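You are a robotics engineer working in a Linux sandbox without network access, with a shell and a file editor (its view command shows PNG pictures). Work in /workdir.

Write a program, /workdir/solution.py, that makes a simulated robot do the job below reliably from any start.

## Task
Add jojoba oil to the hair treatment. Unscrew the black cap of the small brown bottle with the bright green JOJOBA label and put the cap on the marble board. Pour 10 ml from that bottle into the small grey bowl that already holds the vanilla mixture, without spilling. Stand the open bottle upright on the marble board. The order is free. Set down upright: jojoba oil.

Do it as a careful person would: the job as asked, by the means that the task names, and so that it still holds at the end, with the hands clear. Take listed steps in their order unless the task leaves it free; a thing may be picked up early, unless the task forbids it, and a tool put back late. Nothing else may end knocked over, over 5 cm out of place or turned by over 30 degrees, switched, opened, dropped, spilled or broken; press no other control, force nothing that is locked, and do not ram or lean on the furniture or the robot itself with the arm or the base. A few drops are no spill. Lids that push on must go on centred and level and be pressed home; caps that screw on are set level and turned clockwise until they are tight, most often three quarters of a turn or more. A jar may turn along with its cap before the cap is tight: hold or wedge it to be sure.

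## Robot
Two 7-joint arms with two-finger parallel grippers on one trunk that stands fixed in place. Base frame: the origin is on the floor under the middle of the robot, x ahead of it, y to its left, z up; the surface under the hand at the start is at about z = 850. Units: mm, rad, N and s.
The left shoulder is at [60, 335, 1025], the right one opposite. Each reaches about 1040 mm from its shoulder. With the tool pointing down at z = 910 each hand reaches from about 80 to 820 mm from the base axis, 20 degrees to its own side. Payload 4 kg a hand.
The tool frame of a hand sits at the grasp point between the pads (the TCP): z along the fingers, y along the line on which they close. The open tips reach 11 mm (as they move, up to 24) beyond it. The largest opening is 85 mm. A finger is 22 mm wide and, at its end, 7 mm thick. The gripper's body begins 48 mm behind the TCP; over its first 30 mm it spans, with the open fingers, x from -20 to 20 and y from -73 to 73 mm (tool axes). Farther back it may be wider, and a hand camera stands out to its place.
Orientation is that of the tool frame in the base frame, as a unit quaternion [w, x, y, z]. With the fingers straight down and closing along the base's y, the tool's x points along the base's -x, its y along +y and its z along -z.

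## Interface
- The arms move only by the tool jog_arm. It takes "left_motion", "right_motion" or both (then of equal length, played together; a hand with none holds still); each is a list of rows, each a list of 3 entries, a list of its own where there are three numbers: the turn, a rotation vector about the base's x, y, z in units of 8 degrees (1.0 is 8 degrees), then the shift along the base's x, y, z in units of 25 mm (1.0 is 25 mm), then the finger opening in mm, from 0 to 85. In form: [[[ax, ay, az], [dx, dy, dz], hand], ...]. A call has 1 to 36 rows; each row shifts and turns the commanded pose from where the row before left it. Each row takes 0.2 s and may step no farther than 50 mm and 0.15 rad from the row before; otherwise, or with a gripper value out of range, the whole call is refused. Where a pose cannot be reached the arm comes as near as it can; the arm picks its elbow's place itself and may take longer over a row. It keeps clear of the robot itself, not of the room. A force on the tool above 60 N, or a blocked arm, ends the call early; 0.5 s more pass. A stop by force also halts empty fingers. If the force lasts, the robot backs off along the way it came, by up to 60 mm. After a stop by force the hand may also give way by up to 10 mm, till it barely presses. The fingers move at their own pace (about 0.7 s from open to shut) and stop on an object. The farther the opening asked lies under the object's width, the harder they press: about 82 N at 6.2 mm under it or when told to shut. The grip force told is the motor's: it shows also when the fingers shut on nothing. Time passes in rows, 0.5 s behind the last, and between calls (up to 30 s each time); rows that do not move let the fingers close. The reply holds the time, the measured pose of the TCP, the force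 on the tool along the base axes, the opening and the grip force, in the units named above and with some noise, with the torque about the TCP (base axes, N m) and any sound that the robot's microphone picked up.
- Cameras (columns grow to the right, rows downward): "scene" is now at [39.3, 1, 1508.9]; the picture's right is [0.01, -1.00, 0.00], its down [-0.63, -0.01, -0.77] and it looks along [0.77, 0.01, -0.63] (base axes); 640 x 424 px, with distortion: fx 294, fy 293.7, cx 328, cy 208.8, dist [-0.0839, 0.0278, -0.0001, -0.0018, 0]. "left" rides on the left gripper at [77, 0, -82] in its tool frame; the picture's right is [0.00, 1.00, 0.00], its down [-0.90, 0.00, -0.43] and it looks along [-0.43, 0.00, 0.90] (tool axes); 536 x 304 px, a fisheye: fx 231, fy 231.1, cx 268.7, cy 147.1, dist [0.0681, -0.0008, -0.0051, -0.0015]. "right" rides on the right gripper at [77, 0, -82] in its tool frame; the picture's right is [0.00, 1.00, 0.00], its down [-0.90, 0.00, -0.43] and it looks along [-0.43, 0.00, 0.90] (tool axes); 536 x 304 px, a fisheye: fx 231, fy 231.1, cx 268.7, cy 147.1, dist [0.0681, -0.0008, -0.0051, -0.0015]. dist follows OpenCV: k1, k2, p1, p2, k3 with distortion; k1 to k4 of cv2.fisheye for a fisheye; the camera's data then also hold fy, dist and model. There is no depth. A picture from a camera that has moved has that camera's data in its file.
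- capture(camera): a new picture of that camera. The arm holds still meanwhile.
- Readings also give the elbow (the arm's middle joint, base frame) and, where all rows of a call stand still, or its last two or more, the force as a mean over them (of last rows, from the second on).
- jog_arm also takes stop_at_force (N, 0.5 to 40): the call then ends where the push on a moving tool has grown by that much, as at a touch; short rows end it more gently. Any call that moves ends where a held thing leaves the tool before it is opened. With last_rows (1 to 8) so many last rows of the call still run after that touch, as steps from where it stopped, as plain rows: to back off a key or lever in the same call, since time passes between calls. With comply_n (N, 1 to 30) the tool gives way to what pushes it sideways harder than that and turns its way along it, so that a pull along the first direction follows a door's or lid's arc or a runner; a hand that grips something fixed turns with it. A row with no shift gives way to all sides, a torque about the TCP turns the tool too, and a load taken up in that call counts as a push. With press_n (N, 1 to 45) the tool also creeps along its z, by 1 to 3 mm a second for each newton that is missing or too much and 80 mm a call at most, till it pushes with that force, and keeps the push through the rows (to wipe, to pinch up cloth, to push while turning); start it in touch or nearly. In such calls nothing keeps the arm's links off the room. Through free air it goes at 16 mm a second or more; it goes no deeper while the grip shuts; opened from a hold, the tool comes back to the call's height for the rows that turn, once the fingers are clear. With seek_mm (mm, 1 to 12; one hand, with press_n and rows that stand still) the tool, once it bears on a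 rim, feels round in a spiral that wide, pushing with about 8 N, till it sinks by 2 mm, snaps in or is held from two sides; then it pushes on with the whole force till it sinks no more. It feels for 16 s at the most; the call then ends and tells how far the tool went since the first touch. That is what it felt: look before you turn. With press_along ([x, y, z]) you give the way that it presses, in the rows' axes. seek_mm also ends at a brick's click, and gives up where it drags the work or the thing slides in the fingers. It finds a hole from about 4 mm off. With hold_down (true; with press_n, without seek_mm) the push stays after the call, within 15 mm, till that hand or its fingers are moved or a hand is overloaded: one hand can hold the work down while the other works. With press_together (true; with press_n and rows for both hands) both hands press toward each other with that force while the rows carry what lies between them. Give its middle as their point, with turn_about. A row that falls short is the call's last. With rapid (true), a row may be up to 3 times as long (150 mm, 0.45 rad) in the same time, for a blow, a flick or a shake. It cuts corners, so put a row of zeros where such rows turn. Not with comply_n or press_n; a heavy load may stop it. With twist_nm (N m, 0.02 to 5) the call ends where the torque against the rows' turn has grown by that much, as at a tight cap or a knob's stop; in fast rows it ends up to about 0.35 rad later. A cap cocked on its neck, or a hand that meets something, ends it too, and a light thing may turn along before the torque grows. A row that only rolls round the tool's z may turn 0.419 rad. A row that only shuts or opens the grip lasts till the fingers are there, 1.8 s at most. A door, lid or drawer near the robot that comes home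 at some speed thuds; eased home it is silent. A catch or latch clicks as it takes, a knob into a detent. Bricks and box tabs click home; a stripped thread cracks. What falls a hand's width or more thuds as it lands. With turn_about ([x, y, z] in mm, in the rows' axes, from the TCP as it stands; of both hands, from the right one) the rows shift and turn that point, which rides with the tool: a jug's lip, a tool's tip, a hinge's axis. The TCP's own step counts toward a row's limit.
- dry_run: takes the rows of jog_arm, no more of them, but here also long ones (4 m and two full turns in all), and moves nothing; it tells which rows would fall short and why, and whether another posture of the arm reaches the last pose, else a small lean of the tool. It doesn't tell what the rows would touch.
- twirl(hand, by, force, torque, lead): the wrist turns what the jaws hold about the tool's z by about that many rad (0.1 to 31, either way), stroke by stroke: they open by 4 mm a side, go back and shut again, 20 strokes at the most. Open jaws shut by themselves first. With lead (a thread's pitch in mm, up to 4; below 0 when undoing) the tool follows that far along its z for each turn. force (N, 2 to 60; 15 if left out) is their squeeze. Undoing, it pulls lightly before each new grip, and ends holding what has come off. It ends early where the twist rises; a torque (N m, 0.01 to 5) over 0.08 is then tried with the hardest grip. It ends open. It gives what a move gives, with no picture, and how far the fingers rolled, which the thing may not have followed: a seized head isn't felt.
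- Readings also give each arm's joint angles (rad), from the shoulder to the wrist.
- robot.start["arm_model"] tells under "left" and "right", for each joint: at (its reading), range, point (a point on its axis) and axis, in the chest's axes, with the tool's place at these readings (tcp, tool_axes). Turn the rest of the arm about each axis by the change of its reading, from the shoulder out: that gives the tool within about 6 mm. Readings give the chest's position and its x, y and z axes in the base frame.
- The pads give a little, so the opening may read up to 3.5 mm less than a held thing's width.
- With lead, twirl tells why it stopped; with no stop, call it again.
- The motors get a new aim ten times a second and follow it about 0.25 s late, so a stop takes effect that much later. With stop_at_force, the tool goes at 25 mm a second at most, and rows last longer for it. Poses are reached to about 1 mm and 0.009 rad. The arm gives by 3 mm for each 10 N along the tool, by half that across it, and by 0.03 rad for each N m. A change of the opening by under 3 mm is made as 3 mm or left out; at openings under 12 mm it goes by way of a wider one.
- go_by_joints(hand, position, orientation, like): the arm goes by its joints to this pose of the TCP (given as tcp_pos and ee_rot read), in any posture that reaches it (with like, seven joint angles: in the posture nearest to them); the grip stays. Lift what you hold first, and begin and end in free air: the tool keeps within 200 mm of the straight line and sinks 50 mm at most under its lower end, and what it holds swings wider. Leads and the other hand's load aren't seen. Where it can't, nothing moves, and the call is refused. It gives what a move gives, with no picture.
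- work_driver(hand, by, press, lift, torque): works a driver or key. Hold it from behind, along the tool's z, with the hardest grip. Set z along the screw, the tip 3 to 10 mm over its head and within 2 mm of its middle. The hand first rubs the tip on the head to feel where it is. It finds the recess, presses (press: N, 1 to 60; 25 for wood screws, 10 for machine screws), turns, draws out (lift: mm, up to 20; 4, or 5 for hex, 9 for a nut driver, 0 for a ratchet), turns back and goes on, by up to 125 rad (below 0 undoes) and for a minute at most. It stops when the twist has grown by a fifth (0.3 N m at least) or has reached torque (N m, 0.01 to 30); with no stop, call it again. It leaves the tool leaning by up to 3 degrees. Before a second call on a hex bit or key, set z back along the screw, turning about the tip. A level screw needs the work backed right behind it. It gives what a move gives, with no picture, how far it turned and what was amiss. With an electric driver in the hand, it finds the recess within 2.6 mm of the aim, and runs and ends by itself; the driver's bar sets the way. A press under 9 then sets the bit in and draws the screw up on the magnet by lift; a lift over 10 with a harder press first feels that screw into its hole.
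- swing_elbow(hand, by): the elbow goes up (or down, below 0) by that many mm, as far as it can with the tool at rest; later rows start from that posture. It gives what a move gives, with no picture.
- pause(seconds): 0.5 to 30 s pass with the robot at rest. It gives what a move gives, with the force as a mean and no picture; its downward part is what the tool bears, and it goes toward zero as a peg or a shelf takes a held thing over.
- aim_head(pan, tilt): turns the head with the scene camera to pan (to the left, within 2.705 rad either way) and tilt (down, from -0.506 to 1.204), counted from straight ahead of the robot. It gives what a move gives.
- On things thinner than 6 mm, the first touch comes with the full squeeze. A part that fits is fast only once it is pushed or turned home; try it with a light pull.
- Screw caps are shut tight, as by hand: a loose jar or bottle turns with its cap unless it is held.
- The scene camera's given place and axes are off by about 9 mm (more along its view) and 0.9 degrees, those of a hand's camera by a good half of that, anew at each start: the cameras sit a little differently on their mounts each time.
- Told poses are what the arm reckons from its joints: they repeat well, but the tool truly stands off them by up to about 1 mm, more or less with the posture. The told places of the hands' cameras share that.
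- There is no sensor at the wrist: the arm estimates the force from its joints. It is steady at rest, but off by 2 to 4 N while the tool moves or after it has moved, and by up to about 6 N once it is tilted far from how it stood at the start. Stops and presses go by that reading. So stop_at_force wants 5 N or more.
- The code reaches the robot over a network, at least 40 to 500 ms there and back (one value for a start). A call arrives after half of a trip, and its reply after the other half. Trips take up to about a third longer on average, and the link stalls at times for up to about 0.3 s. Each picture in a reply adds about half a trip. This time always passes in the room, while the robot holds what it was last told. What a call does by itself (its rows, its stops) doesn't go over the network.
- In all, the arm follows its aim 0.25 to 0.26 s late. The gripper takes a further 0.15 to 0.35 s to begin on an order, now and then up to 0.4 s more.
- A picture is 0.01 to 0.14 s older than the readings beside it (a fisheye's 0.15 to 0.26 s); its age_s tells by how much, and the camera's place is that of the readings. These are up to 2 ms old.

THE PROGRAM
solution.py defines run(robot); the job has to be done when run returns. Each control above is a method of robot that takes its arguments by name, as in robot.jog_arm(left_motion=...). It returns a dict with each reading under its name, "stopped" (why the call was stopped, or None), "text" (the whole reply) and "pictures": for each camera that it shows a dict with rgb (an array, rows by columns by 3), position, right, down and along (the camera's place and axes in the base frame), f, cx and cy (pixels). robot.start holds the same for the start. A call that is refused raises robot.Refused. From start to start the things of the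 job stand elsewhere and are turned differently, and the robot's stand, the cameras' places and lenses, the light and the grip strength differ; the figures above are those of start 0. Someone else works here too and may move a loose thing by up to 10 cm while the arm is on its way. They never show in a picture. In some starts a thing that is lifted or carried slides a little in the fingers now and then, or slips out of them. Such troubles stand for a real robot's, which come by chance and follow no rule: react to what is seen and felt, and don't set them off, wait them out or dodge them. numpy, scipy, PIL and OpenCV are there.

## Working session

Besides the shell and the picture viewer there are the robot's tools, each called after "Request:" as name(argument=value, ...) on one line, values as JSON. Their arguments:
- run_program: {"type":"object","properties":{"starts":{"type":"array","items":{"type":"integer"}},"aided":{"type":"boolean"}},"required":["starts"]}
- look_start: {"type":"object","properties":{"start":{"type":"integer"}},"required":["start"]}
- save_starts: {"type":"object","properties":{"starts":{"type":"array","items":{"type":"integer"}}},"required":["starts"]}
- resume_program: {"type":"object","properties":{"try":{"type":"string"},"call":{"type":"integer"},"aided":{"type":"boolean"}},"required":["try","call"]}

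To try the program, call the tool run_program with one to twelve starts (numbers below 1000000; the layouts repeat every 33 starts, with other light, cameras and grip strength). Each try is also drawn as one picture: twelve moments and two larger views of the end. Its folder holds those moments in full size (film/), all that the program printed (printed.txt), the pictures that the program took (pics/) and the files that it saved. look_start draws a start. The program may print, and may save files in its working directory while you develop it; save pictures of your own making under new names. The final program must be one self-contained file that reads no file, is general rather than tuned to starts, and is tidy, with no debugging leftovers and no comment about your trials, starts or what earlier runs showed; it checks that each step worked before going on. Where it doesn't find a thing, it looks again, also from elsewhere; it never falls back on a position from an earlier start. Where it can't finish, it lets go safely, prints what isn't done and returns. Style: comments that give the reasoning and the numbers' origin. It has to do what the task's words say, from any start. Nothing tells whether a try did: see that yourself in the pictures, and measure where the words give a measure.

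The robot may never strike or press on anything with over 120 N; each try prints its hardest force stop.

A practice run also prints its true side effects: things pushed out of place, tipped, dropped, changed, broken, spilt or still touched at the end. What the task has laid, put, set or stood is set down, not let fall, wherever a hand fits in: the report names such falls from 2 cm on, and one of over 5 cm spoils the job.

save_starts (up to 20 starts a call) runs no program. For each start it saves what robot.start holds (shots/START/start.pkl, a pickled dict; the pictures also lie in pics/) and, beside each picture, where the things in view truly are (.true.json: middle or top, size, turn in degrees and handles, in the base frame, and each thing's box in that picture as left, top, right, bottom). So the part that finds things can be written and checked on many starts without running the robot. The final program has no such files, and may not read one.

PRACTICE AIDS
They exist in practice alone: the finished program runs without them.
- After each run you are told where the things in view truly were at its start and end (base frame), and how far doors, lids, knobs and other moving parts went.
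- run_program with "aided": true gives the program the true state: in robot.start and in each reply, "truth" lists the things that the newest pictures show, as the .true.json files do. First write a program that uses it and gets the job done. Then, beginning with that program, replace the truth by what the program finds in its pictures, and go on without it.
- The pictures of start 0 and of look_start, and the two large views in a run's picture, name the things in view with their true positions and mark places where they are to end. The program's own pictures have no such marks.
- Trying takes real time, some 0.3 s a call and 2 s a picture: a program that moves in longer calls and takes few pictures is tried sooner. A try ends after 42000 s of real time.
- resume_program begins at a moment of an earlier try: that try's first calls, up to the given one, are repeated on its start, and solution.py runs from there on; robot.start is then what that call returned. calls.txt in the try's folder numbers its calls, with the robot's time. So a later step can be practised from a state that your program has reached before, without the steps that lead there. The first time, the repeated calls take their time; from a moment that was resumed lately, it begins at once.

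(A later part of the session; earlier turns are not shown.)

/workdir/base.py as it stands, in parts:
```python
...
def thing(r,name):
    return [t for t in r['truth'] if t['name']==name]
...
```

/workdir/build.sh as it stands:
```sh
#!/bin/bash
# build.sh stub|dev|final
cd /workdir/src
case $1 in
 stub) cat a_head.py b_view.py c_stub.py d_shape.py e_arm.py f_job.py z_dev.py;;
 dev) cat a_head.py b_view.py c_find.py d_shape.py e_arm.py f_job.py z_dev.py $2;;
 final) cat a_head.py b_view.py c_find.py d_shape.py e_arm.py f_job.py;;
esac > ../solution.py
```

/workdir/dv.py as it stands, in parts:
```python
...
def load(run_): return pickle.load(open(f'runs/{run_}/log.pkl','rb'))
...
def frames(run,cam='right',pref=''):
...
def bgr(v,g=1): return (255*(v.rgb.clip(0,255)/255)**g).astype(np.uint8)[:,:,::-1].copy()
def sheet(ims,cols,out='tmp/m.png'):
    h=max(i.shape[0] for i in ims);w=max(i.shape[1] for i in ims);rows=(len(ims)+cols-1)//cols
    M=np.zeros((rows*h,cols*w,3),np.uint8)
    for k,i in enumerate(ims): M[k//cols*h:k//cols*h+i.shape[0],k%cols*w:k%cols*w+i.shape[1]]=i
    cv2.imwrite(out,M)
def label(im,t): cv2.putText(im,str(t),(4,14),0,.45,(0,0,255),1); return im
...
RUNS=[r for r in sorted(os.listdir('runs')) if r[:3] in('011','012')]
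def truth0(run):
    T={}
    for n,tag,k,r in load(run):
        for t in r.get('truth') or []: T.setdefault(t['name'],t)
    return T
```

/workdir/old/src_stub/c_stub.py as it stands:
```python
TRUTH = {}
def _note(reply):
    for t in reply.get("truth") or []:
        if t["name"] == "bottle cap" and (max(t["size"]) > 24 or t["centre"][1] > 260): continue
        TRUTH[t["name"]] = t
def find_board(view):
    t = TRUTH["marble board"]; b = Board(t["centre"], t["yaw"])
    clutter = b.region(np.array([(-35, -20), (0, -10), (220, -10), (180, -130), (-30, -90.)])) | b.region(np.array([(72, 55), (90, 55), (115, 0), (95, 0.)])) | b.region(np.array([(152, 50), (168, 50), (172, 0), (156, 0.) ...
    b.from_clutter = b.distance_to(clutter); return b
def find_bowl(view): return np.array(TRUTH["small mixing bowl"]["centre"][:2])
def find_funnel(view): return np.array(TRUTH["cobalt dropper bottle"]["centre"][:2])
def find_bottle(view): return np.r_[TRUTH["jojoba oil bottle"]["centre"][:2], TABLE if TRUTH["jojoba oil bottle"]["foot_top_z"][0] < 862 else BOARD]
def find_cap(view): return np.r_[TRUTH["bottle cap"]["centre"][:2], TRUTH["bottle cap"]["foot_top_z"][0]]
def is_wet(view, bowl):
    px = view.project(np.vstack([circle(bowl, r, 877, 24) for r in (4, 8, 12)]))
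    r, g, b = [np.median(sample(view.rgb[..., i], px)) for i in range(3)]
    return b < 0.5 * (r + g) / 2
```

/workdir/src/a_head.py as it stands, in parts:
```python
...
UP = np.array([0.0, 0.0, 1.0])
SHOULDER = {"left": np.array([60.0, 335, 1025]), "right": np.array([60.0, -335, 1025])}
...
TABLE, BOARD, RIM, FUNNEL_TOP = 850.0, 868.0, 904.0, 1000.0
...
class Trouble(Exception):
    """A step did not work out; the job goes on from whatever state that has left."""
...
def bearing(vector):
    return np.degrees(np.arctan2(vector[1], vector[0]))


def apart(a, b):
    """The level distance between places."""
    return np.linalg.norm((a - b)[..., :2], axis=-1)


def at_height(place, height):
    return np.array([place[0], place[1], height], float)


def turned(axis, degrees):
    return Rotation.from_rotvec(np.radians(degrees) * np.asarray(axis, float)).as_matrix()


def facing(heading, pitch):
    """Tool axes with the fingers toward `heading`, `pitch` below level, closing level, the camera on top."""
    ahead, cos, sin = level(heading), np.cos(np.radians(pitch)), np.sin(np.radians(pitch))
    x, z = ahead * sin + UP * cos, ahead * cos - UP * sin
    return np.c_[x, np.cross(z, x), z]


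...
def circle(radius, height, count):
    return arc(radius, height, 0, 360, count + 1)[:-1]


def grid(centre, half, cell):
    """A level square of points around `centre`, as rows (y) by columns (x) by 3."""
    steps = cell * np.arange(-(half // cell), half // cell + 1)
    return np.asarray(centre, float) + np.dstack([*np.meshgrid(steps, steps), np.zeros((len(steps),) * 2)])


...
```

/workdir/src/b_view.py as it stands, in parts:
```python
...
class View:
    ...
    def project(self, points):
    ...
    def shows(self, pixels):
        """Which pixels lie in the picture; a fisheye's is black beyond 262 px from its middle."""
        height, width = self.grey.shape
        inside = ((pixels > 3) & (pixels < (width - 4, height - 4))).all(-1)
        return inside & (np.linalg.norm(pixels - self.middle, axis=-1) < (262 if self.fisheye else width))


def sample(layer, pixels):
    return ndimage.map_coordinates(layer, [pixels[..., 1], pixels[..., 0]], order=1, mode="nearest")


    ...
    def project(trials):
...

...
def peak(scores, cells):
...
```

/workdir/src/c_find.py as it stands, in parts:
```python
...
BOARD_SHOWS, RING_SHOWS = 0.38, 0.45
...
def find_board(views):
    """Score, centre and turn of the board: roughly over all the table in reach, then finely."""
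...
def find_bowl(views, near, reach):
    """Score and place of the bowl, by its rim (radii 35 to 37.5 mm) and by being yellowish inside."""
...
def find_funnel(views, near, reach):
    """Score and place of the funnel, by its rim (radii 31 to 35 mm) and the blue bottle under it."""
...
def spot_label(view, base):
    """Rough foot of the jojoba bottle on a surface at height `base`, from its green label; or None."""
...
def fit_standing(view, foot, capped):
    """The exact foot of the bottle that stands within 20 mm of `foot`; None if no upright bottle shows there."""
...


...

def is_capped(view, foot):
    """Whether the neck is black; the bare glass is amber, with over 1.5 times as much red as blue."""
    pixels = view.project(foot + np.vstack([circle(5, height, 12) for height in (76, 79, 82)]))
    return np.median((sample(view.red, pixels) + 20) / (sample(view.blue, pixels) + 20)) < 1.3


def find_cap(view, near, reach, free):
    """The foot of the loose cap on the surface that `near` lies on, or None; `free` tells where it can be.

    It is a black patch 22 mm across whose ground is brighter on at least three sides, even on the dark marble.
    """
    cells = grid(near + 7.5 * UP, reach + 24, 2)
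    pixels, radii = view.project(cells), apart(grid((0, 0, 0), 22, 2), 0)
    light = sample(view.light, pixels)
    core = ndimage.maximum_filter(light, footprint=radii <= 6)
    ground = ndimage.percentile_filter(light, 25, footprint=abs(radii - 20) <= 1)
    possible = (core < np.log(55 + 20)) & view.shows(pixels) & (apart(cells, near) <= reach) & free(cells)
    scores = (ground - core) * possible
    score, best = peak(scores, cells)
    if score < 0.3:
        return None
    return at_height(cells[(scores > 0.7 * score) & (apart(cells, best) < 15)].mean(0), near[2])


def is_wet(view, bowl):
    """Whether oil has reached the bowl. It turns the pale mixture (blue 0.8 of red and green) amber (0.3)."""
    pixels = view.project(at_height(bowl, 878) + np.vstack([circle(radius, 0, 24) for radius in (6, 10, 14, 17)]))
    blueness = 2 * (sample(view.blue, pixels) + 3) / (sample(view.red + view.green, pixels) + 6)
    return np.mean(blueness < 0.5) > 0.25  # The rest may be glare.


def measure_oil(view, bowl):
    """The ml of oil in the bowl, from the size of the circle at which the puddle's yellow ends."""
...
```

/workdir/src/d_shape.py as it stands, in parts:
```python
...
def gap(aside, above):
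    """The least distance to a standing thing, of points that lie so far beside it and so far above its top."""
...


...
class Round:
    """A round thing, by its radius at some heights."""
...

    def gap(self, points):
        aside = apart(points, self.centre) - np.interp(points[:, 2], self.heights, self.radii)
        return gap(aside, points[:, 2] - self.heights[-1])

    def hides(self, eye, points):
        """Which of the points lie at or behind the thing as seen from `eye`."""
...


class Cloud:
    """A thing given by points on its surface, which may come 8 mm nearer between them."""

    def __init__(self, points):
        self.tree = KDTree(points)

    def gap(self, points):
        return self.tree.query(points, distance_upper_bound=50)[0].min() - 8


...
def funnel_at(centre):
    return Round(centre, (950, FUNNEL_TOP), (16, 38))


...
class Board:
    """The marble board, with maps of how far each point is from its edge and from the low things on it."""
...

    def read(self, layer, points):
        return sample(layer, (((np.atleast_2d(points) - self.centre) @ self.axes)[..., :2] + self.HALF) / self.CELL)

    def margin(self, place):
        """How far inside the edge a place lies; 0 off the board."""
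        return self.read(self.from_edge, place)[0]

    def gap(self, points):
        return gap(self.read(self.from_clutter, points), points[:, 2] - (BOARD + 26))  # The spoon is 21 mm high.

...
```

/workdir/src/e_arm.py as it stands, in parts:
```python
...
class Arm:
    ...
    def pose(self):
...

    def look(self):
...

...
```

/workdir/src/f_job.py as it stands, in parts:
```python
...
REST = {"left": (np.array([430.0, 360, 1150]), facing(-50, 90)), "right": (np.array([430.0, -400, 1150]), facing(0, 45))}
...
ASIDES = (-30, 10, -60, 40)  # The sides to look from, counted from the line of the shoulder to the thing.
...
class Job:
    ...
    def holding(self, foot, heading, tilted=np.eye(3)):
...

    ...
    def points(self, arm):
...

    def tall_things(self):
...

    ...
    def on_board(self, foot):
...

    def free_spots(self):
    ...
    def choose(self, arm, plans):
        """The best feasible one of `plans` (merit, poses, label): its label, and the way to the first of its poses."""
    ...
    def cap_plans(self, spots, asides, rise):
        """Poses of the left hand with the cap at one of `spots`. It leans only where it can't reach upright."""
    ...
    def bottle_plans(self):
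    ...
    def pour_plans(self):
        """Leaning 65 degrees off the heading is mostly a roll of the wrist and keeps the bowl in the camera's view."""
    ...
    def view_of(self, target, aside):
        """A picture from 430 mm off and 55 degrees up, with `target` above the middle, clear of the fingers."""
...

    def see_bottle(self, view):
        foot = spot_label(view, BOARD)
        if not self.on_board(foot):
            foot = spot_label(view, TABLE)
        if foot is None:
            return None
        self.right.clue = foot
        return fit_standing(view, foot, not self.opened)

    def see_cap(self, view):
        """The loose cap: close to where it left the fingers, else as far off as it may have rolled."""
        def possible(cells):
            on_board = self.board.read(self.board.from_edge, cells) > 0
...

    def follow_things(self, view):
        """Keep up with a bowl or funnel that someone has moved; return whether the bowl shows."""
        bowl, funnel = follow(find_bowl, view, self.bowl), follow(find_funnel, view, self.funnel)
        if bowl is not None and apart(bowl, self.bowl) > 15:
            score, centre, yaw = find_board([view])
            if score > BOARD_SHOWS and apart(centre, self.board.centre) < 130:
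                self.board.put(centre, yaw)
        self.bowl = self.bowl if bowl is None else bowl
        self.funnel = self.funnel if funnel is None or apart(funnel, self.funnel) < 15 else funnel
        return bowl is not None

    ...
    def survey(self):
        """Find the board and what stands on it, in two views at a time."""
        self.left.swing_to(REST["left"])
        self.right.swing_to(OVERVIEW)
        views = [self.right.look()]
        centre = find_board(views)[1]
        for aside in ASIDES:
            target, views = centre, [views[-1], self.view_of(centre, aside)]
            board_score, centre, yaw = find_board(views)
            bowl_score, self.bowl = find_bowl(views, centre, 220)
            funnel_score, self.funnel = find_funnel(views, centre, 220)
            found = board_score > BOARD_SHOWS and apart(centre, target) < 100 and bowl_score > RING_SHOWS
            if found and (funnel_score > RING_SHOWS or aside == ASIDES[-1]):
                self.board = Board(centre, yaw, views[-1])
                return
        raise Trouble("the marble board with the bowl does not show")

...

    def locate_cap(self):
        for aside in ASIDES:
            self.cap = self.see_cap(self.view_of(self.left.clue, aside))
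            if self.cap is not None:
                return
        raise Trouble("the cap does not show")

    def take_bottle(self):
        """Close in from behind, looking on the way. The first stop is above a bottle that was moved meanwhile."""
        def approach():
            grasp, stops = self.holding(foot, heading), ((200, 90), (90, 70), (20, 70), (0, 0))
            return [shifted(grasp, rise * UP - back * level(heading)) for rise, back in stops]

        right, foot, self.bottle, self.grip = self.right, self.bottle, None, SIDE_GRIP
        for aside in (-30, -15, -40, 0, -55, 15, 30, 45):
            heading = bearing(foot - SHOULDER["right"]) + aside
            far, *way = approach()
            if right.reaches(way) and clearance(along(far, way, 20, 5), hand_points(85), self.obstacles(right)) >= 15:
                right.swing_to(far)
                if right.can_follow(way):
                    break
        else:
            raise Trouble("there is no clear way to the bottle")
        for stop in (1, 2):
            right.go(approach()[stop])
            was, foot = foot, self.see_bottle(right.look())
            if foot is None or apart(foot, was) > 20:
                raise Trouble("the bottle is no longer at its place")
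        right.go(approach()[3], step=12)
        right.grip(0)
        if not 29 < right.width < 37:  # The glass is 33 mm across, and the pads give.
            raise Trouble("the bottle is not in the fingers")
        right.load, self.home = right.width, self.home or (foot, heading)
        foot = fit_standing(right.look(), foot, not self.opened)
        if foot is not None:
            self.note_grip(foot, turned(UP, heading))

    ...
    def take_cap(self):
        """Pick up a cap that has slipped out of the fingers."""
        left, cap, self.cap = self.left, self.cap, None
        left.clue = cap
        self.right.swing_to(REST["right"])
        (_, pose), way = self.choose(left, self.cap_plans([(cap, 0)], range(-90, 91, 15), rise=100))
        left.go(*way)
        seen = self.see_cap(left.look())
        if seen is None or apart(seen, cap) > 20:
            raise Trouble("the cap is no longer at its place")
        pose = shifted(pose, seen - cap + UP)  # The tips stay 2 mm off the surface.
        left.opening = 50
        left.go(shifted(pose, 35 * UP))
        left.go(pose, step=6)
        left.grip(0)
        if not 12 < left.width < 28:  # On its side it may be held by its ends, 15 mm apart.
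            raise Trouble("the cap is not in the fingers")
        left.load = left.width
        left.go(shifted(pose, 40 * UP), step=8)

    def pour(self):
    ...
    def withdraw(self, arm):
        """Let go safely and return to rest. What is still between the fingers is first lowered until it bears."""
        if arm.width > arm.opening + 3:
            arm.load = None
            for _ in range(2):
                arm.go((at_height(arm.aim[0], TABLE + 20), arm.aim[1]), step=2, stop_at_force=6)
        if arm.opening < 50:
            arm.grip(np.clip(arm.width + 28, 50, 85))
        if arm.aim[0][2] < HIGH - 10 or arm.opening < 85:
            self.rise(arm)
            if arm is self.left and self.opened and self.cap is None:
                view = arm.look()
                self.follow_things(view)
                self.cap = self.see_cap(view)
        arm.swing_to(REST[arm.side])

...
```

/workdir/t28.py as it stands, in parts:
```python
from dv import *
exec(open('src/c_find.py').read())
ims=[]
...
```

View /workdir/tmp/m.png

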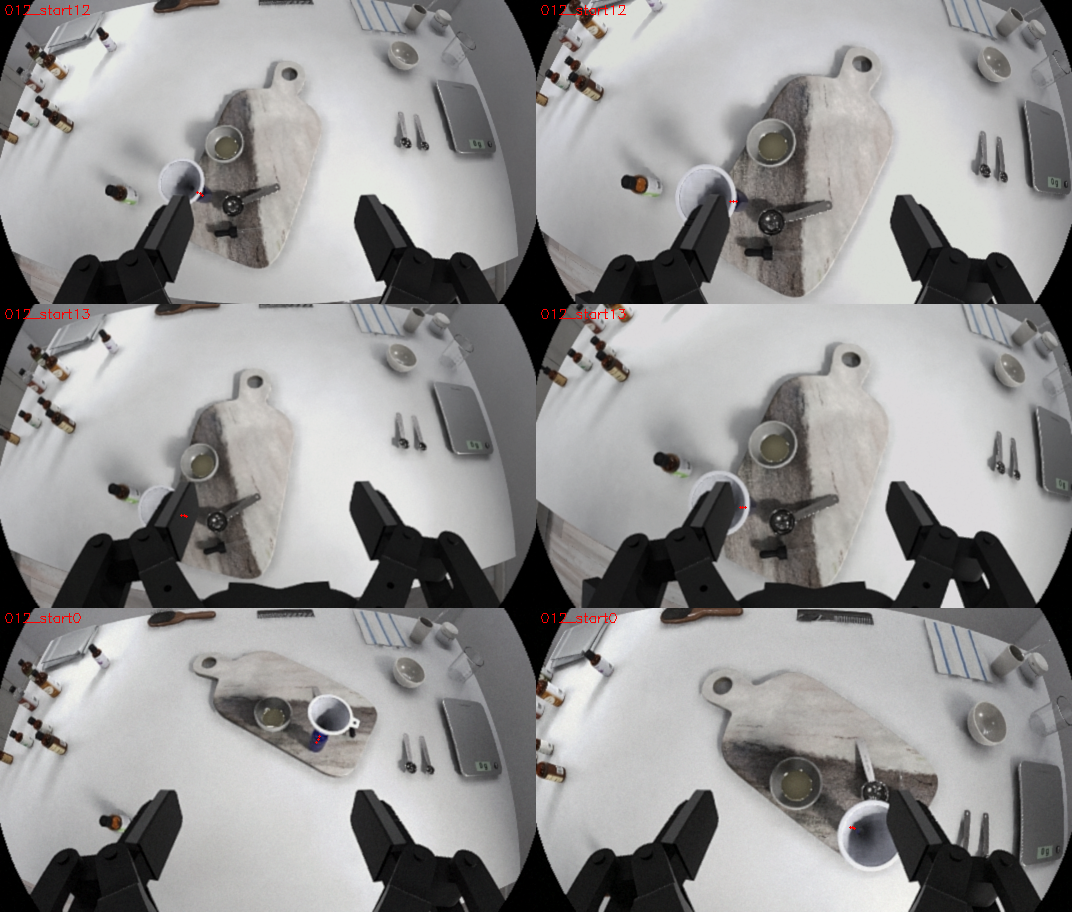

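```bash
cd /workdir; cat > t34.py <<'EOF'
from dv import *
class Fake:
    def __init__(s,r): s.start=load(r)[0][3]
for r in RUNS:
    T=truth0(r); F=frames(r); B=T['marble board']; bc=at_height(B['centre'],BOARD)
    j=Job(Fake(r)); sv=[v for v in F if v.tag.startswith('survey')]
    j.board=Board(bc,B['yaw'],sv[1]); j.bowl=at_height(T['small mixing bowl']['centre'],RIM-1); j.funnel=bc+turned(UP,B['yaw'])@[101.1,-91.4,0]
    J=at_height(T['jojoba oil bottle']['centre'],TABLE)
    line=f'{r[2:]:10} clue {apart(j.right.clue,J):.0f} sv'
    for v in sv:
        f=j.see_bottle(v); line+=' -' if f is None else f' {apart(f,J):.0f}'
    def cappedness(v,foot):
        px=v.project(foot+np.vstack([circle(5,h,12) for h in (76,79,82)])); return np.median((sample(v.red,px)+20)/(sample(v.blue,px)+20))
    tb=[v for v in F if v.tag.startswith('take_bottle')]; un=[v for v in F if v.tag.startswith('unscrew')]
    if len(tb)>3:
        foot=fit_standing(tb[3],J,True)
        if foot is not None:
            line+=f' cap {cappedness(tb[3],foot):.2f}'
            if un: line+=f' open {cappedness(un[0],foot):.2f}'
    j.opened=True
    L=[v for v in frames(r,'left') if v.tag.startswith('put_cap')]
    lg=load(r); end=[v for v in F if v.tag=='']
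    td=[x for x in lg if x[1].startswith('put_cap') and 'stop_at_force' in x[2]]
    if len(L)>1 and td:
        j.left.clue=np.array(td[0][3]['left_tcp_pos']); C=np.array(L[1].T['bottle cap']['centre'])
        c=j.see_cap(L[1]); line+=' |L cap '+('-' if c is None else f'{apart(c,C):.0f} z{c[2]:.0f}')
    if end:
        v=end[0]; Jn=np.array(v.T['jojoba oil bottle']['centre']); C=np.array(v.T['bottle cap']['centre']); j.bottle=j.see_bottle(v)
        line+=' |E bottle '+('-' if j.bottle is None else f'{apart(j.bottle,Jn):.0f} z{j.bottle[2]:.0f}')
        for off in (0,100):
            j.left.clue=C+[off,0,0]; c=j.see_cap(v); line+=' cap '+('-' if c is None else f'{apart(c,C):.0f} z{c[2]:.0f}')
    print(line)
EOF
python t34.py
```

```text
1_start1   clue 1 sv - - cap 0.99 open 2.37 |L cap 0 z868
1_start12  clue 12 sv - - cap 0.98 open 2.21 |L cap 1 z868
1_start14  clue 9 sv 2 - cap 0.98 open 2.23 |L cap 0 z868
2_start0   clue 14 sv - - cap 0.98 open 2.41 |L cap 1 z868 |E bottle 2 z868 cap 1 z868 cap 1 z868
2_start10  clue 11 sv - - cap 0.94 open 2.36 |L cap 2 z868 |E bottle - cap 1 z868 cap 1 z868
2_start12  clue 12 sv - - cap 0.99 open 2.08 |L cap 3 z868 |E bottle 0 z868 cap 1 z868 cap 1 z868
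2_start13  clue 6 sv - - cap 0.99 open 2.18
2_start2   clue 6 sv - - cap 0.98 open 2.23 |L cap 2 z868 |E bottle - cap 4 z868 cap 4 z868
2_start3   clue 23 sv - - cap 0.98 open 2.10 |L cap 1 z868 |E bottle - cap 3 z868 cap 3 z868
2_start4   clue 15 sv - - cap 0.95 open 2.19 |L cap 0 z868 |E bottle - cap 2 z868 cap 2 z868
2_start5   clue 26 sv - - cap 0.98 open 2.42 |L cap 1 z868 |E bottle - cap 1 z868 cap 1 z868
2_start6   clue 5 sv - - cap 0.96 open 2.33 |L cap 5 z868 |E bottle 2 z868 cap 4 z868 cap 4 z868
2_start7   clue 29 sv - - cap 0.98 open 2.34 |L cap 2 z868 |E bottle - cap 1 z868 cap 122 z868
2_start8   clue 12 sv - - cap 0.99 open 2.24 |L cap 239 z868 |E bottle 1 z868 cap 0 z868 cap 0 z868
2_start9   clue 19 sv - - cap 0.98 open 2.28
```

```bash
cd /workdir; cat > t35.py <<'EOF'
from dv import *
ims=[]
for r in RUNS:
    end=[v for v in frames(r) if v.tag=='']
    if not end: continue
    v=end[0]; J=at_height(v.T['jojoba oil bottle']['centre'],BOARD)
    s=spot_label(v,BOARD); f=fit_standing(v,J+[4,3,0],False)
    el=np.degrees(np.arctan2(v.place[2]-BOARD-24,apart(v.place,J)))
    u=v.project(J+40*UP).astype(int); o=(u-30).clip(0)
    im=cv2.resize(bgr(v)[o[1]:o[1]+60,o[0]:o[0]+60],None,fx=4,fy=4,interpolation=cv2.INTER_CUBIC)
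    ims.append(label(im,f"{r[4:]} el{el:.0f} s{None if s is None else round(apart(s,J))} f{None if f is None else round(apart(f,J))}"))
v=[v for v in frames('012_start8','left') if v.tag.startswith('put_cap')][1]
ims.append(cv2.resize(bgr(v),None,fx=.45,fy=.45))
sheet(ims,4)
EOF
python t35.py
```

```text
(no output)
```

View /workdir/tmp/m.png

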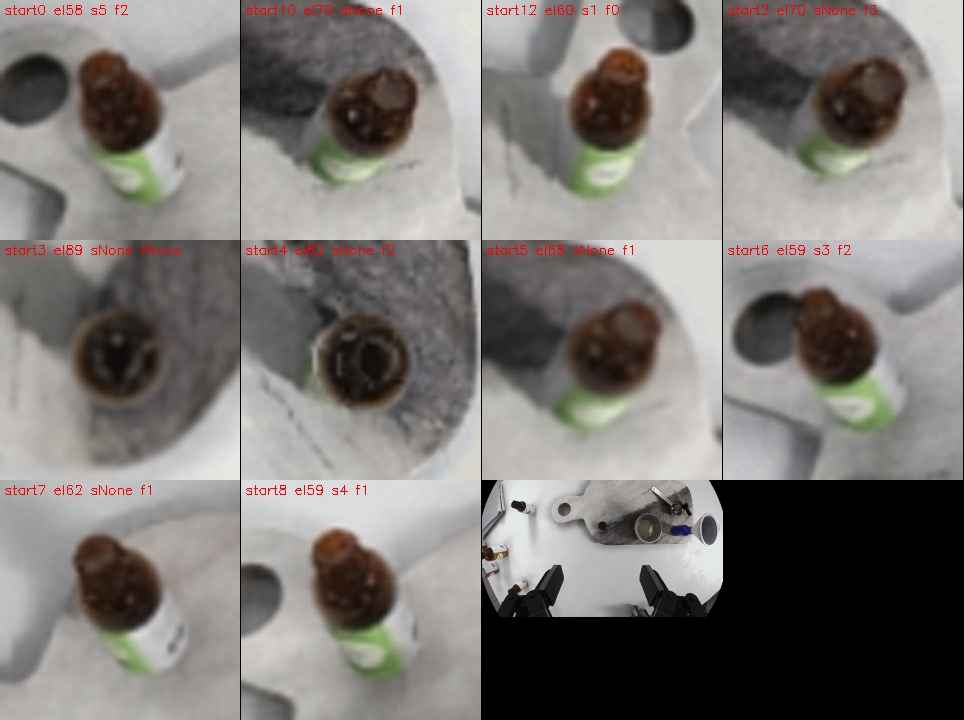

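```bash
cd /workdir; cat > t36.py <<'EOF'
from dv import *
ims=[]
for r in RUNS:
    L=[v for v in frames(r,'left') if v.tag.startswith('put_cap')]
    if len(L)<2: continue
    T=truth0(r); B=T['marble board']; bc=at_height(B['centre'],BOARD)
    sv=[v for v in frames(r) if v.tag.startswith('survey')]; b=Board(bc,B['yaw'],sv[1])
    out=r
    for v in [L[1]]+[v for v in frames(r) if v.tag=='']:
        C=at_height(v.T['bottle cap']['centre'],BOARD)
        cells=grid(C+7.5*UP,244,2); px=v.project(cells); radii=apart(grid((0,0,0),22,2),0); light=sample(v.light,px)
        core=ndimage.maximum_filter(light,footprint=radii<=6); ground=ndimage.percentile_filter(light,25,footprint=abs(radii-20)<=1)
        sc=(ground-core)*v.shows(px); near=apart(cells,C)<10
        s,p=peak(sc*near,cells); fs,fp=peak(sc*(apart(cells,C)>30)*(core<np.log(75)),cells)
        out+=f' | true {s:.2f} core {np.exp(core[near].min())-20:.0f} clut {b.read(b.from_clutter,C)[0]:.0f} false {fs:.2f} at {((fp-bc)@b.axes)[:2].round()}'
        if r=='012_start8': ims.append(cv2.resize((np.exp(light)-20).clip(0,255).astype(np.uint8)[::-1],None,fx=2,fy=2)[...,None].repeat(3,2))
    print(out)
sheet(ims,2)
EOF
python t36.py
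```

```text
011_start1 | true 1.33 core 28 clut 80 false 0.60 at [-170.  138.]
011_start12 | true 1.29 core 29 clut 52 false 1.29 at [ 124. -166.]
011_start14 | true 0.60 core 24 clut 48 false 0.54 at [ 99. -89.]
012_start0 | true 0.64 core 21 clut 74 false 0.53 at [ 96. -88.] | true 0.78 core 24 clut 74 false 0.51 at [-134.   72.]
012_start10 | true 1.28 core 30 clut 78 false 0.75 at [-191.   80.] | true 1.30 core 31 clut 78 false 0.45 at [247. 231.]
012_start12 | true 0.93 core 26 clut 58 false 0.45 at [76. 72.] | true 1.19 core 37 clut 57 false 0.63 at [-188.   86.]
012_start2 | true 1.27 core 31 clut 70 false 0.95 at [-186.   77.] | true 1.26 core 31 clut 70 false 0.50 at [-105.   -8.]
012_start3 | true 1.37 core 26 clut 57 false 0.58 at [-270.   -4.] | true 1.43 core 26 clut 57 false 0.48 at [ 169. -112.]
012_start4 | true 1.28 core 29 clut 110 false 0.83 at [-195.   83.] | true 1.33 core 28 clut 110 false 0.89 at [-226.  -82.]
012_start5 | true 1.32 core 28 clut 59 false 1.00 at [-82. 333.] | true 1.25 core 33 clut 59 false 0.49 at [295. 217.]
012_start6 | true 0.83 core 21 clut 65 false 0.55 at [ 87. -85.] | true 0.79 core 29 clut 65 false 1.02 at [-307. -263.]
012_start7 | true 0.71 core 22 clut 56 false 0.53 at [ 94. -89.] | true 0.80 core 26 clut 56 false 0.67 at [-71. 113.]
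012_start8 | true -0.00 core 188 clut 104 false 1.33 at [-352.  177.] | true 0.64 core 29 clut 34 false 0.61 at [-325.  148.]
```

```bash
cd /workdir; python - <<'EOF'
from dv import *
for r in RUNS[:3]: print(truth0(r)['funnel'])
def sub(f,a,b):
    s=open(f).read(); assert s.count(a)==1,(f,a,s.count(a)); open(f,'w').write(s.replace(a,b))
def between(f,a,b,new):
    s=open(f).read(); i=s.index(a); j=s.index(b,i); open(f,'w').write(s[:i]+new+s[j:])
between('src/c_find.py','def is_capped','def is_wet','''def is_capped(view, foot):
    """Whether the neck is black; the bare glass is amber, with twice as much red as blue."""
    pixels = view.project(foot + np.vstack([circle(5, height, 12) for height in (76, 79, 82)]))
    return np.median((sample(view.red, pixels) + 20) / (sample(view.blue, pixels) + 20)) < 1.4


def black_spots(view, cells):
    """How much darker than its ground on at least three sides a black patch 22 mm across is (2 mm cells)."""
    pixels, radii = view.project(cells), apart(grid((0, 0, 0), 22, 2), 0)
    light = sample(view.light, pixels)
    core = ndimage.maximum_filter(light, footprint=radii <= 6)
    ground = ndimage.percentile_filter(light, 25, footprint=abs(radii - 20) <= 1)
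    across, down = np.moveaxis(pixels - view.middle, 2, 0)
    off_fingers = down < np.where(abs(across) < 65, 115, 25)  # The open fingers fill the picture's lower corners.
    return (ground - core).clip(0) * (core < np.log(55 + 20)) * view.shows(pixels) * off_fingers


def find_cap(views, near, reach, board, tall_things):
    """The foot of the loose cap on the board or the table, or None. It has to show there in all the views."""
    fits = []
    for base in (BOARD, TABLE):
        cells = grid(at_height(near, base + 7.5), reach + 24, 2)
        bare = (board.read(board.from_clutter, cells) > 6) & ((board.margin(cells) > 0) == (base == BOARD))
        hidden = np.any([thing.hides(view.place, cells) for thing in tall_things for view in views], 0)
        scores = np.min([black_spots(view, cells) for view in views], 0) * bare * ~hidden * (apart(cells, near) <= reach)
        score, best = peak(scores, cells)
        fits.append((score, at_height(cells[(scores >= 0.7 * score) & (apart(cells, best) < 15)].mean(0), base)))
    score, foot = max(fits, key=lambda fit: fit[0])
    return foot if score > 0.35 else None  # It scores 0.6 on the dark marble and 1.3 on white.


''')
between('src/d_shape.py','    def read(self','    def gap(self, points):\n        return gap(self.read','''    def read(self, layer, points):
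        pixels = (((points - self.centre) @ self.axes)[..., :2] + self.HALF) / self.CELL
        return sample(layer, pixels[None])[0]

    def margin(self, points):
        """How far inside the edge the points lie; 0 off the board."""
        return self.read(self.from_edge, points)

''')
between('src/f_job.py','    def see_bottle','    def follow_things','''    def see_bottle(self, view):
        """The upright bottle: where its green shows, or, as the label's sides are white, where it was last."""
        label = spot_label(view, BOARD)
        label = label if self.on_board(label) else spot_label(view, TABLE)
        last = at_height(self.right.clue, BOARD if self.on_board(self.right.clue) else TABLE)
        self.right.clue = last if label is None else label
        return fit_standing(view, self.right.clue, not self.opened)

    def see_cap(self, views, reach):
        return find_cap(views, self.left.clue, reach, self.board, self.tall_things())

''')
between('src/f_job.py','    def locate_cap','    def take_bottle','''    def locate_cap(self):
        """Search as far as it may have rolled. Only what lies on the surface shows at one place from two sides."""
        for views in itertools.pairwise(self.view_of(self.left.clue, aside) for aside in ASIDES):
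            self.cap = self.see_cap(views, reach=250)
            if self.cap is not None:
                return
        raise Trouble("the cap does not show")

''')
sub('src/f_job.py','''        seen = self.see_cap(left.look())
        if seen is None or apart(seen, cap) > 20:''','''        seen = self.see_cap([left.look()], reach=20)
        if seen is None:''')
sub('src/f_job.py','self.cap = self.see_cap(view)\n','self.cap = self.see_cap([view], reach=50)\n')
between('src/f_job.py','        centre = find_board(views)[1]','        raise Trouble("the marble board with','''        centre, funnel = find_board(views)[1], (0, None)
        for aside in ASIDES:
            target, views = centre, [views[-1], self.view_of(centre, aside)]
            board_score, centre, yaw = find_board(views)
            bowl_score, bowl = find_bowl(views, centre, 220)
            funnel = max(find_funnel(views, centre, 220), funnel, key=lambda fit: fit[0])
            found = board_score > BOARD_SHOWS and apart(centre, target) < 100 and bowl_score > RING_SHOWS
            if found and (funnel[0] > RING_SHOWS or aside == ASIDES[-1]):
                self.board, self.bowl, self.funnel = Board(centre, yaw, views[-1]), bowl, funnel[1]
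                return
''')
EOF
sed -i 's/j.see_cap(L\[1\])/j.see_cap([L[1]],50)/; s/c=j.see_cap(v)/c=j.see_cap([v,L[1]],250)/; s/j.bottle=j.see_bottle(v)/j.right.clue=Jn+[5,5,0]; j.bottle=j.see_bottle(v)/' t34.py; python t34.py
```

```text
{'name': 'funnel', 'centre': [768.0, -295.0, 963.0], 'size': [82.0, 69.0, 76.0], 'yaw': 11.0, 'tilt': 0, 'foot_top_z': [925.0, 1000.0]}
{'name': 'funnel', 'centre': [554.0, -41.0, 963.0], 'size': [82.0, 69.0, 76.0], 'yaw': 169.0, 'tilt': 0, 'foot_top_z': [925.0, 1000.0]}
{'name': 'funnel', 'centre': [887.0, -219.0, 963.0], 'size': [82.0, 69.0, 76.0], 'yaw': -89.0, 'tilt': 0, 'foot_top_z': [925.0, 1000.0]}
1_start1   clue 1 sv - - cap 0.99 open 2.37 |L cap 0 z868
1_start12  clue 12 sv 2 - cap 0.98 open 2.21 |L cap 1 z868
1_start14  clue 9 sv 2 - cap 0.98 open 2.23 |L cap 0 z868
2_start0   clue 14 sv - - cap 0.98 open 2.41 |L cap 1 z868 |E bottle 2 z868 cap 1 z868 cap 1 z868
2_start10  clue 11 sv 1 - cap 0.94 open 2.36 |L cap 2 z868 |E bottle 1 z868 cap 1 z868 cap 1 z868
2_start12  clue 12 sv 2 - cap 0.99 open 2.08 |L cap 4 z868 |E bottle 0 z868 cap - cap -
2_start13  clue 6 sv - - cap 0.99 open 2.18
2_start2   clue 6 sv - - cap 0.98 open 2.23 |L cap 2 z868 |E bottle 3 z868 cap 3 z868 cap 3 z868
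2_start3   clue 23 sv - - cap 0.98 open 2.10 |L cap 1 z868 |E bottle - cap 2 z868 cap 2 z868
2_start4   clue 15 sv - - cap 0.95 open 2.19 |L cap 0 z868 |E bottle - cap 1 z868 cap 1 z868
2_start5   clue 26 sv - - cap 0.98 open 2.42 |L cap 1 z868 |E bottle 1 z868 cap 1 z868 cap 1 z868
2_start6   clue 5 sv - - cap 0.96 open 2.33 |L cap 5 z868 |E bottle 2 z868 cap 5 z868 cap 5 z868
2_start7   clue 29 sv - - cap 0.98 open 2.34 |L cap 2 z868 |E bottle 1 z868 cap 3 z868 cap 3 z868
2_start8   clue 12 sv - - cap 0.99 open 2.24 |L cap 239 z868 |E bottle 1 z868 cap 3 z868 cap 3 z868
2_start9   clue 19 sv 1 - cap 0.98 open 2.28
```

```bash
cd /workdir; python - <<'EOF'
def sub(f,a,b):
    s=open(f).read(); assert s.count(a)==1,(f,a,s.count(a)); open(f,'w').write(s.replace(a,b))
def between(f,a,b,new):
    s=open(f).read(); i=s.index(a); j=s.index(b,i); open(f,'w').write(s[:i]+new+s[j:])
between('src/d_shape.py','    def gap(self, points):\n        aside','class Cloud','''    def aside(self, points):
        return apart(points, self.centre) - np.interp(points[..., 2], self.heights, self.radii)

    def gap(self, points):
        return gap(self.aside(points), points[:, 2] - self.heights[-1])

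    def hides(self, eye, points):
        """Which of the points lie at or behind the thing as seen from `eye`."""
        rays, heights = eye - points, np.linspace(points[..., 2].min(), self.heights[-1], 12)
        return np.any([self.aside(points + rays * (z - points[..., 2:]) / rays[..., 2:]) < 5 for z in heights], 0)


''')
sub('src/d_shape.py','    return Round(centre, (950, FUNNEL_TOP), (16, 38))','    return Round(centre, (950, FUNNEL_TOP - 6, FUNNEL_TOP), (17, 36, 47))  # The rim has a tab on one side.')
EOF
cat > src/z_dev.py <<'EOF'


import pickle as _pickle, traceback as _tb, sys as _sys
_NOTES = []
class _Logged:
    def __init__(s, robot):
        s._r = robot; s.start = robot.start; s.Refused = robot.Refused; s.log = [("start", "", {}, robot.start)]
    def __getattr__(s, name):
        def call(**k):
            f = _sys._getframe(1); names = []
            while f:
                if f.f_code.co_name not in ("go", "grip", "look", "call", "attempt", "wrapped", "can_follow", "swing_to", "run", "<module>", "<genexpr>", "<listcomp>", "<lambda>") and f.f_code.co_filename == _sys._getframe(0).f_code.co_filename: names.append(f.f_code.co_name)
                f = f.f_back
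            tag = ">".join(names[::-1])
            try: r = getattr(s._r, name)(**k)
            except s.Refused as e:
                _NOTES.append((len(s.log), "refused", tag, str(e))); raise
            s.log.append((name, tag, k, r))
            if name == "dry_run" and "short" in r["text"]: _NOTES.append((len(s.log), "dry", tag, r["text"][:300]))
            return r
        return call
def _spy(owner, name):
    f = getattr(owner, name) if owner else globals()[name]
    def wrapped(*a, **k):
        r = f(*a, **k); _NOTES.append((len(_R.log), name, r if name not in ("note_grip", "choose") else (a[0].grip if name == "note_grip" else (r[1], r[0] if not isinstance(r[0], Pour) else (r[0].heading, r[0].side, r[0].heights))))); return r
    wrapped.__name__ = name
    setattr(owner, name, wrapped) if owner else globals().__setitem__(name, wrapped)
for _n in "find_board find_bowl find_funnel spot_label fit_standing fit_held is_capped find_cap is_wet measure_oil".split(): _spy(None, _n)
for _n in "note_grip choose".split(): _spy(Job, _n)
_run = run
_JOBS = []
_init = Job.__init__
def _keep(s, robot): _JOBS.append(s); _init(s, robot)
Job.__init__ = _keep
def epilogue(robot, job): pass
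def run(robot):
    global _R
    _R = r = _Logged(robot)
    try:
        _run(r)
        j = _JOBS[0]
        print("oil", [round(float(n[2]), 1) for n in _NOTES if n[1] == "measure_oil"], "end", j.end_tilt and round(j.end_tilt, 1), "regrips", sum(n[1] == "note_grip" for n in _NOTES) - 1,
              "dry", sum(n[1] == "dry" for n in _NOTES), "refused", sum(n[1] == "refused" for n in _NOTES))
        epilogue(r, j)
    except Exception: print(_tb.format_exc()[-900:])
    finally:
        _pickle.dump(r.log, open("log.pkl", "wb")); _pickle.dump(_NOTES, open("notes.pkl", "wb"))
EOF
cat > t37.py <<'EOF'
# offline planner check
from dv import *
import time
class Fake:
    def __init__(s,r): s.start=load(r)[0][3]
def setpose(arm,pose):
    arm.aim=pose; x,y,z,w=Rotation.from_matrix(pose[1]).as_quat(); arm.reply={**arm.reply,arm.side+'_tcp_pos':pose[0],arm.side+'_ee_rot':[w,x,y,z]}
Arm.can_follow=lambda s,p:True
for r in RUNS:
    T=truth0(r); B=T['marble board']; bc=at_height(B['centre'],BOARD)
    j=Job(Fake(r)); sv=[v for v in frames(r) if v.tag.startswith('survey')]
    j.board=Board(bc,B['yaw'],sv[1]); j.bowl=at_height(T['small mixing bowl']['centre'],RIM-1); j.funnel=bc+turned(UP,B['yaw'])@[101.1,-91.4,0]
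    J=at_height(T['jojoba oil bottle']['centre'],TABLE); h=bearing(J-SHOULDER['right'])-30
    setpose(j.right,j.holding(J,h)); j.right.load=32; setpose(j.left,(J+134*UP,facing(h-50,90))); j.left.load=22.6
    loc=lambda q:((q-bc)@j.board.axes)[:2].round().astype(int)
    t=time.time()
    spots=[(spot, 0.3*safety-0.03*apart(spot,j.left.aim[0])) for spot,safety in j.free_spots()]
    P=list(j.cap_plans(spots,(0,-30,30),40)); (spot,pose),way=j.choose(j.left,P); j.tried.append(spot)
    out=f'{r[2:]:10} cap {len(P)} {loc(spot)} p{np.degrees(np.arcsin(-pose[1][2,2])):.0f} z{way[0][0][2]:.0f},{way[1][0][2]:.0f} {time.time()-t:.0f}s'
    setpose(j.left,REST['left']); j.left.load=None; t=time.time()
    P=list(j.pour_plans()); pour,way=j.choose(j.right,P)
    out+=f' |pour {len(P)} m{max(p[0] for p in P):.0f} h{pour.heading:.0f} {pour.side} H{pour.heights[0]:.0f} z{way[0][0][2]:.0f},{way[1][0][2]:.0f} {time.time()-t:.0f}s'
    setpose(j.right,pour.pose(0)); t=time.time()
    P=list(j.bottle_plans()); (spot,hd),way=j.choose(j.right,P)
    out+=f' |put {len(P)} m{max(p[0] for p in P):.0f} {loc(spot)} h{hd:.0f} z{way[0][0][2]:.0f},{way[1][0][2]:.0f} {time.time()-t:.0f}s'
    print(out)
print(pour.heights)
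EOF
python t37.py
```

```text
1_start1   cap 2188 [-20  88] p80 z1004,935 1s |pour 50 m30 h50 65 H90 z947,969 0s |put 680 m33 [-56  52] h-17 z969,945 0s
1_start12  cap 1292 [172  28] p90 z1044,1053 1s |pour 11 m24 h109 65 H90 z1027,1069 1s |put 764 m35 [-80  64] h11 z969,945 1s
1_start14  cap 20 [-104  -20] p50 z1004,934 0s |pour 2 m13 h-31 -65 H90 z947,969 0s |put 47 m31 [-104   76] h20 z969,945 0s
2_start0   cap 296 [-104    4] p62 z1004,935 0s |pour 9 m24 h-73 -65 H90 z947,969 0s |put 232 m29 [ 172 -104] h45 z1029,1165 3s
2_start10  cap 935 [196  16] p80 z1004,935 0s |pour 32 m30 h54 65 H90 z947,969 0s |put 1099 m35 [-44  64] h4 z969,945 1s
2_start12  cap 1298 [172  28] p90 z1044,1053 1s |pour 11 m24 h109 65 H90 z1027,1069 1s |put 763 m35 [-80  64] h11 z969,945 1s
2_start13  cap 1732 [ 4 64] p80 z1124,955 1s |pour 10 m24 h115 65 H90 z1047,1049 1s |put 574 m35 [-80  76] h16 z969,945 1s
2_start2   cap 1626 [172  40] p90 z1004,933 1s |pour 36 m30 h53 65 H90 z947,969 0s |put 1035 m34 [-56  52] h-13 z969,945 1s
2_start3   cap 1012 [-80  76] p62 z1004,935 0s |pour 44 m30 h-45 -65 H90 z947,969 0s |put 565 m35 [-20  88] h12 z969,945 0s
2_start4   cap 1390 [-56 100] p70 z1004,935 0s |pour 50 m30 h44 65 H90 z947,969 0s |put 807 m35 [-8 76] h8 z969,945 0s
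2_start5   cap 1654 [-8 88] p80 z1004,935 1s |pour 35 m30 h58 65 H90 z947,1109 0s |put 705 m34 [-68  40] h-10 z969,945 1s
2_start6   cap 308 [-104    4] p62 z1004,935 0s |pour 8 m25 h-65 -65 H90 z947,969 0s |put 138 m33 [-68 100] h-13 z969,945 0s
2_start7   cap 720 [-104   16] p70 z1004,935 0s |pour 22 m30 h-36 -65 H90 z947,969 0s |put 253 m34 [-68 100] h18 z969,945 0s
2_start8   cap 447 [-104  -20] p70 z1004,935 0s |pour 7 m25 h-60 -65 H90 z947,969 0s |put 139 m27 [-56 100] h-9 z969,945 0s
2_start9   cap 1605 [-20  88] p70 z1004,935 1s |pour 50 m30 h48 65 H90 z947,969 0s |put 741 m34 [-92  -8] h17 z969,945 0s
[90. 90. 84. 66. 58. 48. 42. 28. 24. 22.]
```

```bash
cd /workdir; ./build.sh dev; python -c "exec(open('solution.py').read())"; echo ok
```

```text
ok
```

Request:
run_program(starts=[33,46])

```text
start 33: the program ran to its end; ended at 215 s after 94 calls; force stops 0; side effects: none; picture: runs/013_start33/film.png
truly, at the start (base frame, mm): jojoba oil bottle middle [500.0, 130.0, 891.0], turned -90.0 degrees; marble board middle [781.0, -185.0, 859.0], turned -102.0 degrees; small mixing bowl middle [728.0, -178.0, 886.0], turned -102.0 degrees; bottle cap middle [500.0, 130.0, 928.0], turned -90.0 degrees; funnel middle [668.0, -269.0, 963.0], turned -113.0 degrees; cobalt dropper bottle middle [670.0, -264.0, 907.0], turned -102.0 degrees
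truly, at the end (base frame, mm): jojoba oil bottle middle [890.0, -138.0, 909.0], turned -125.0 degrees; marble board middle [781.0, -185.0, 859.0], turned -102.0 degrees; small mixing bowl middle [728.0, -178.0, 886.0], turned -102.0 degrees; funnel middle [668.0, -269.0, 963.0], turned -113.0 degrees; cobalt dropper bottle middle [670.0, -264.0, 907.0], turned -102.0 degrees; bottle cap middle [841.0, -95.0, 875.0], turned -54.0 degrees; bottle cap middle [675.0, 390.0, 940.0], turned -72.0 degrees; tablespoon measure middle [759.0, -288.0, 871.0], turned 14.0 degrees; right bulb wall of the blue bottle middle [694.0, -339.0, 884.0], slid to -0.0 (shut 0.0, open 4.0); vanilla extract bottle middle [675.0, 390.0, 897.0], turned -72.0 degrees; dropper middle [743.0, -345.0, 876.0], turned -94.0 degrees; bottle cap middle [730.0, 480.0, 925.0], turned -78.0 degrees; bottle cap middle [695.0, 565.0, 925.0], turned -65.0 degrees; left table drawer middle [509.0, 300.0, 751.0], slid to 0.0 (shut 0.0, open 320.0); rosemary oil bottle middle [730.0, 480.0, 889.0], turned -78.0 degrees; peppermint oil bottle middle [695.0, 565.0, 889.0], turned -65.0 degrees
truly, parts that move: left table drawer slides from 0 (shut) to 320 (open) mm: 0 at the start, 0 to 0 on the way, 0 at the end; left bulb wall of the serum bottle slides from 0 (shut) to 4 (open) mm: -0 at the start, -0 to -0 on the way, -0 at the end; right bulb wall of the blue bottle slides from 0 (shut) to 4 (open) mm: -0 at the start, -0 to -0 on the way, -0 at the end; right bulb wall of the serum bottle slides from 0 (shut) to 4 (open) mm: -0 at the start, -0 to -0 on the way, -0 at the end; right table drawer slides from 0 (shut) to 320 (open) mm: 0 at the start, 0 to 0 on the way, 0 at the end; left bulb wall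 of the blue bottle slides from 0 (shut) to 4 (open) mm: -0 at the start, -0 to -0 on the way, -0 at the end
The puddle shows 9.8 ml of oil.
All is done.
oil [0.6, 9.8] end 90.0 regrips 3 dry 0 refused 0

start 46: the program ran to its end; ended at 222 s after 94 calls; force stops 0; side effects: none; picture: runs/013_start46/film.png
truly, at the start (base frame, mm): jojoba oil bottle middle [550.0, 130.0, 891.0], turned -90.0 degrees; marble board middle [628.0, -84.0, 859.0], turned -171.0 degrees; small mixing bowl middle [616.0, -32.0, 886.0], turned -171.0 degrees; bottle cap middle [550.0, 130.0, 928.0], turned -90.0 degrees; funnel middle [509.0, -9.0, 963.0], turned 178.0 degrees; left bulb wall of the blue bottle middle [449.0, -60.0, 884.0], slid to -0.0 (shut 0.0, open 4.0); right bulb wall of the blue bottle middle [454.0, -59.0, 884.0], slid to -0.0 (shut 0.0, open 4.0); dropper middle [466.0, -107.0, 876.0], turned -163.0 degrees; cobalt dropper bottle middle [515.0, -9.0, 907.0], turned -171.0 degrees; tablespoon measure middle [525.0, -101.0, 871.0], turned -55.0 degrees; bottle cap middle [725.0, 390.0, 940.0], turned -72.0 degrees; left table drawer middle [558.0, 300.0, 751.0], slid to 0.0 (shut 0.0, open 320.0); vanilla extract bottle middle [725.0, 390.0, 897.0], turned -72.0 degrees
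truly, at the end (base frame, mm): jojoba oil bottle middle [718.0, -147.0, 909.0], turned -90.0 degrees; marble board middle [628.0, -84.0, 859.0], turned -171.0 degrees; small mixing bowl middle [616.0, -32.0, 886.0], turned -171.0 degrees; funnel middle [509.0, -9.0, 963.0], turned 178.0 degrees; cobalt dropper bottle middle [515.0, -9.0, 907.0], turned -171.0 degrees; right bulb wall of the blue bottle middle [454.0, -59.0, 884.0], slid to -0.0 (shut 0.0, open 4.0); left bulb wall of the blue bottle middle [449.0, -60.0, 884.0], slid to -0.0 (shut 0.0, open 4.0); dropper middle [466.0, -107.0, 876.0], turned -163.0 degrees; tablespoon measure middle [525.0, -101.0, 871.0], turned -55.0 degrees; bottle cap middle [634.0, -145.0, 875.0], turned -51.0 degrees; bottle cap middle [725.0, 390.0, 940.0], turned -72.0 degrees; vanilla extract bottle middle [725.0, 390.0, 897.0], turned -72.0 degrees; left table drawer middle [558.0, 300.0, 751.0], slid to 0.0 (shut 0.0, open 320.0); bottle cap middle [780.0, 480.0, 925.0], turned -78.0 degrees; bottle cap middle [745.0, 565.0, 925.0], turned -65.0 degrees; left bulb wall of the serum bottle middle [691.0, 663.0, 948.0], slid to -0.0 (shut 0.0, open 4.0)
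truly, parts that move: left bulb wall of the blue bottle slides from 0 (shut) to 4 (open) mm: -0 at the start, -0 to -0 on the way, -0 at the end; right bulb wall of the blue bottle slides from 0 (shut) to 4 (open) mm: -0 at the start, -0 to -0 on the way, -0 at the end; left table drawer slides from 0 (shut) to 320 (open) mm: 0 at the start, 0 to 0 on the way, 0 at the end; left bulb wall of the serum bottle slides from 0 (shut) to 4 (open) mm: -0 at the start, -0 to -0 on the way, -0 at the end; right table drawer slides from 0 (shut) to 320 (open) mm: 0 at the start, 0 to 0 on the way, 0 at the end
The puddle shows 11.0 ml of oil.
All is done.
oil [0.4, 11.0] end 90.2 regrips 2 dry 0 refused 0
```

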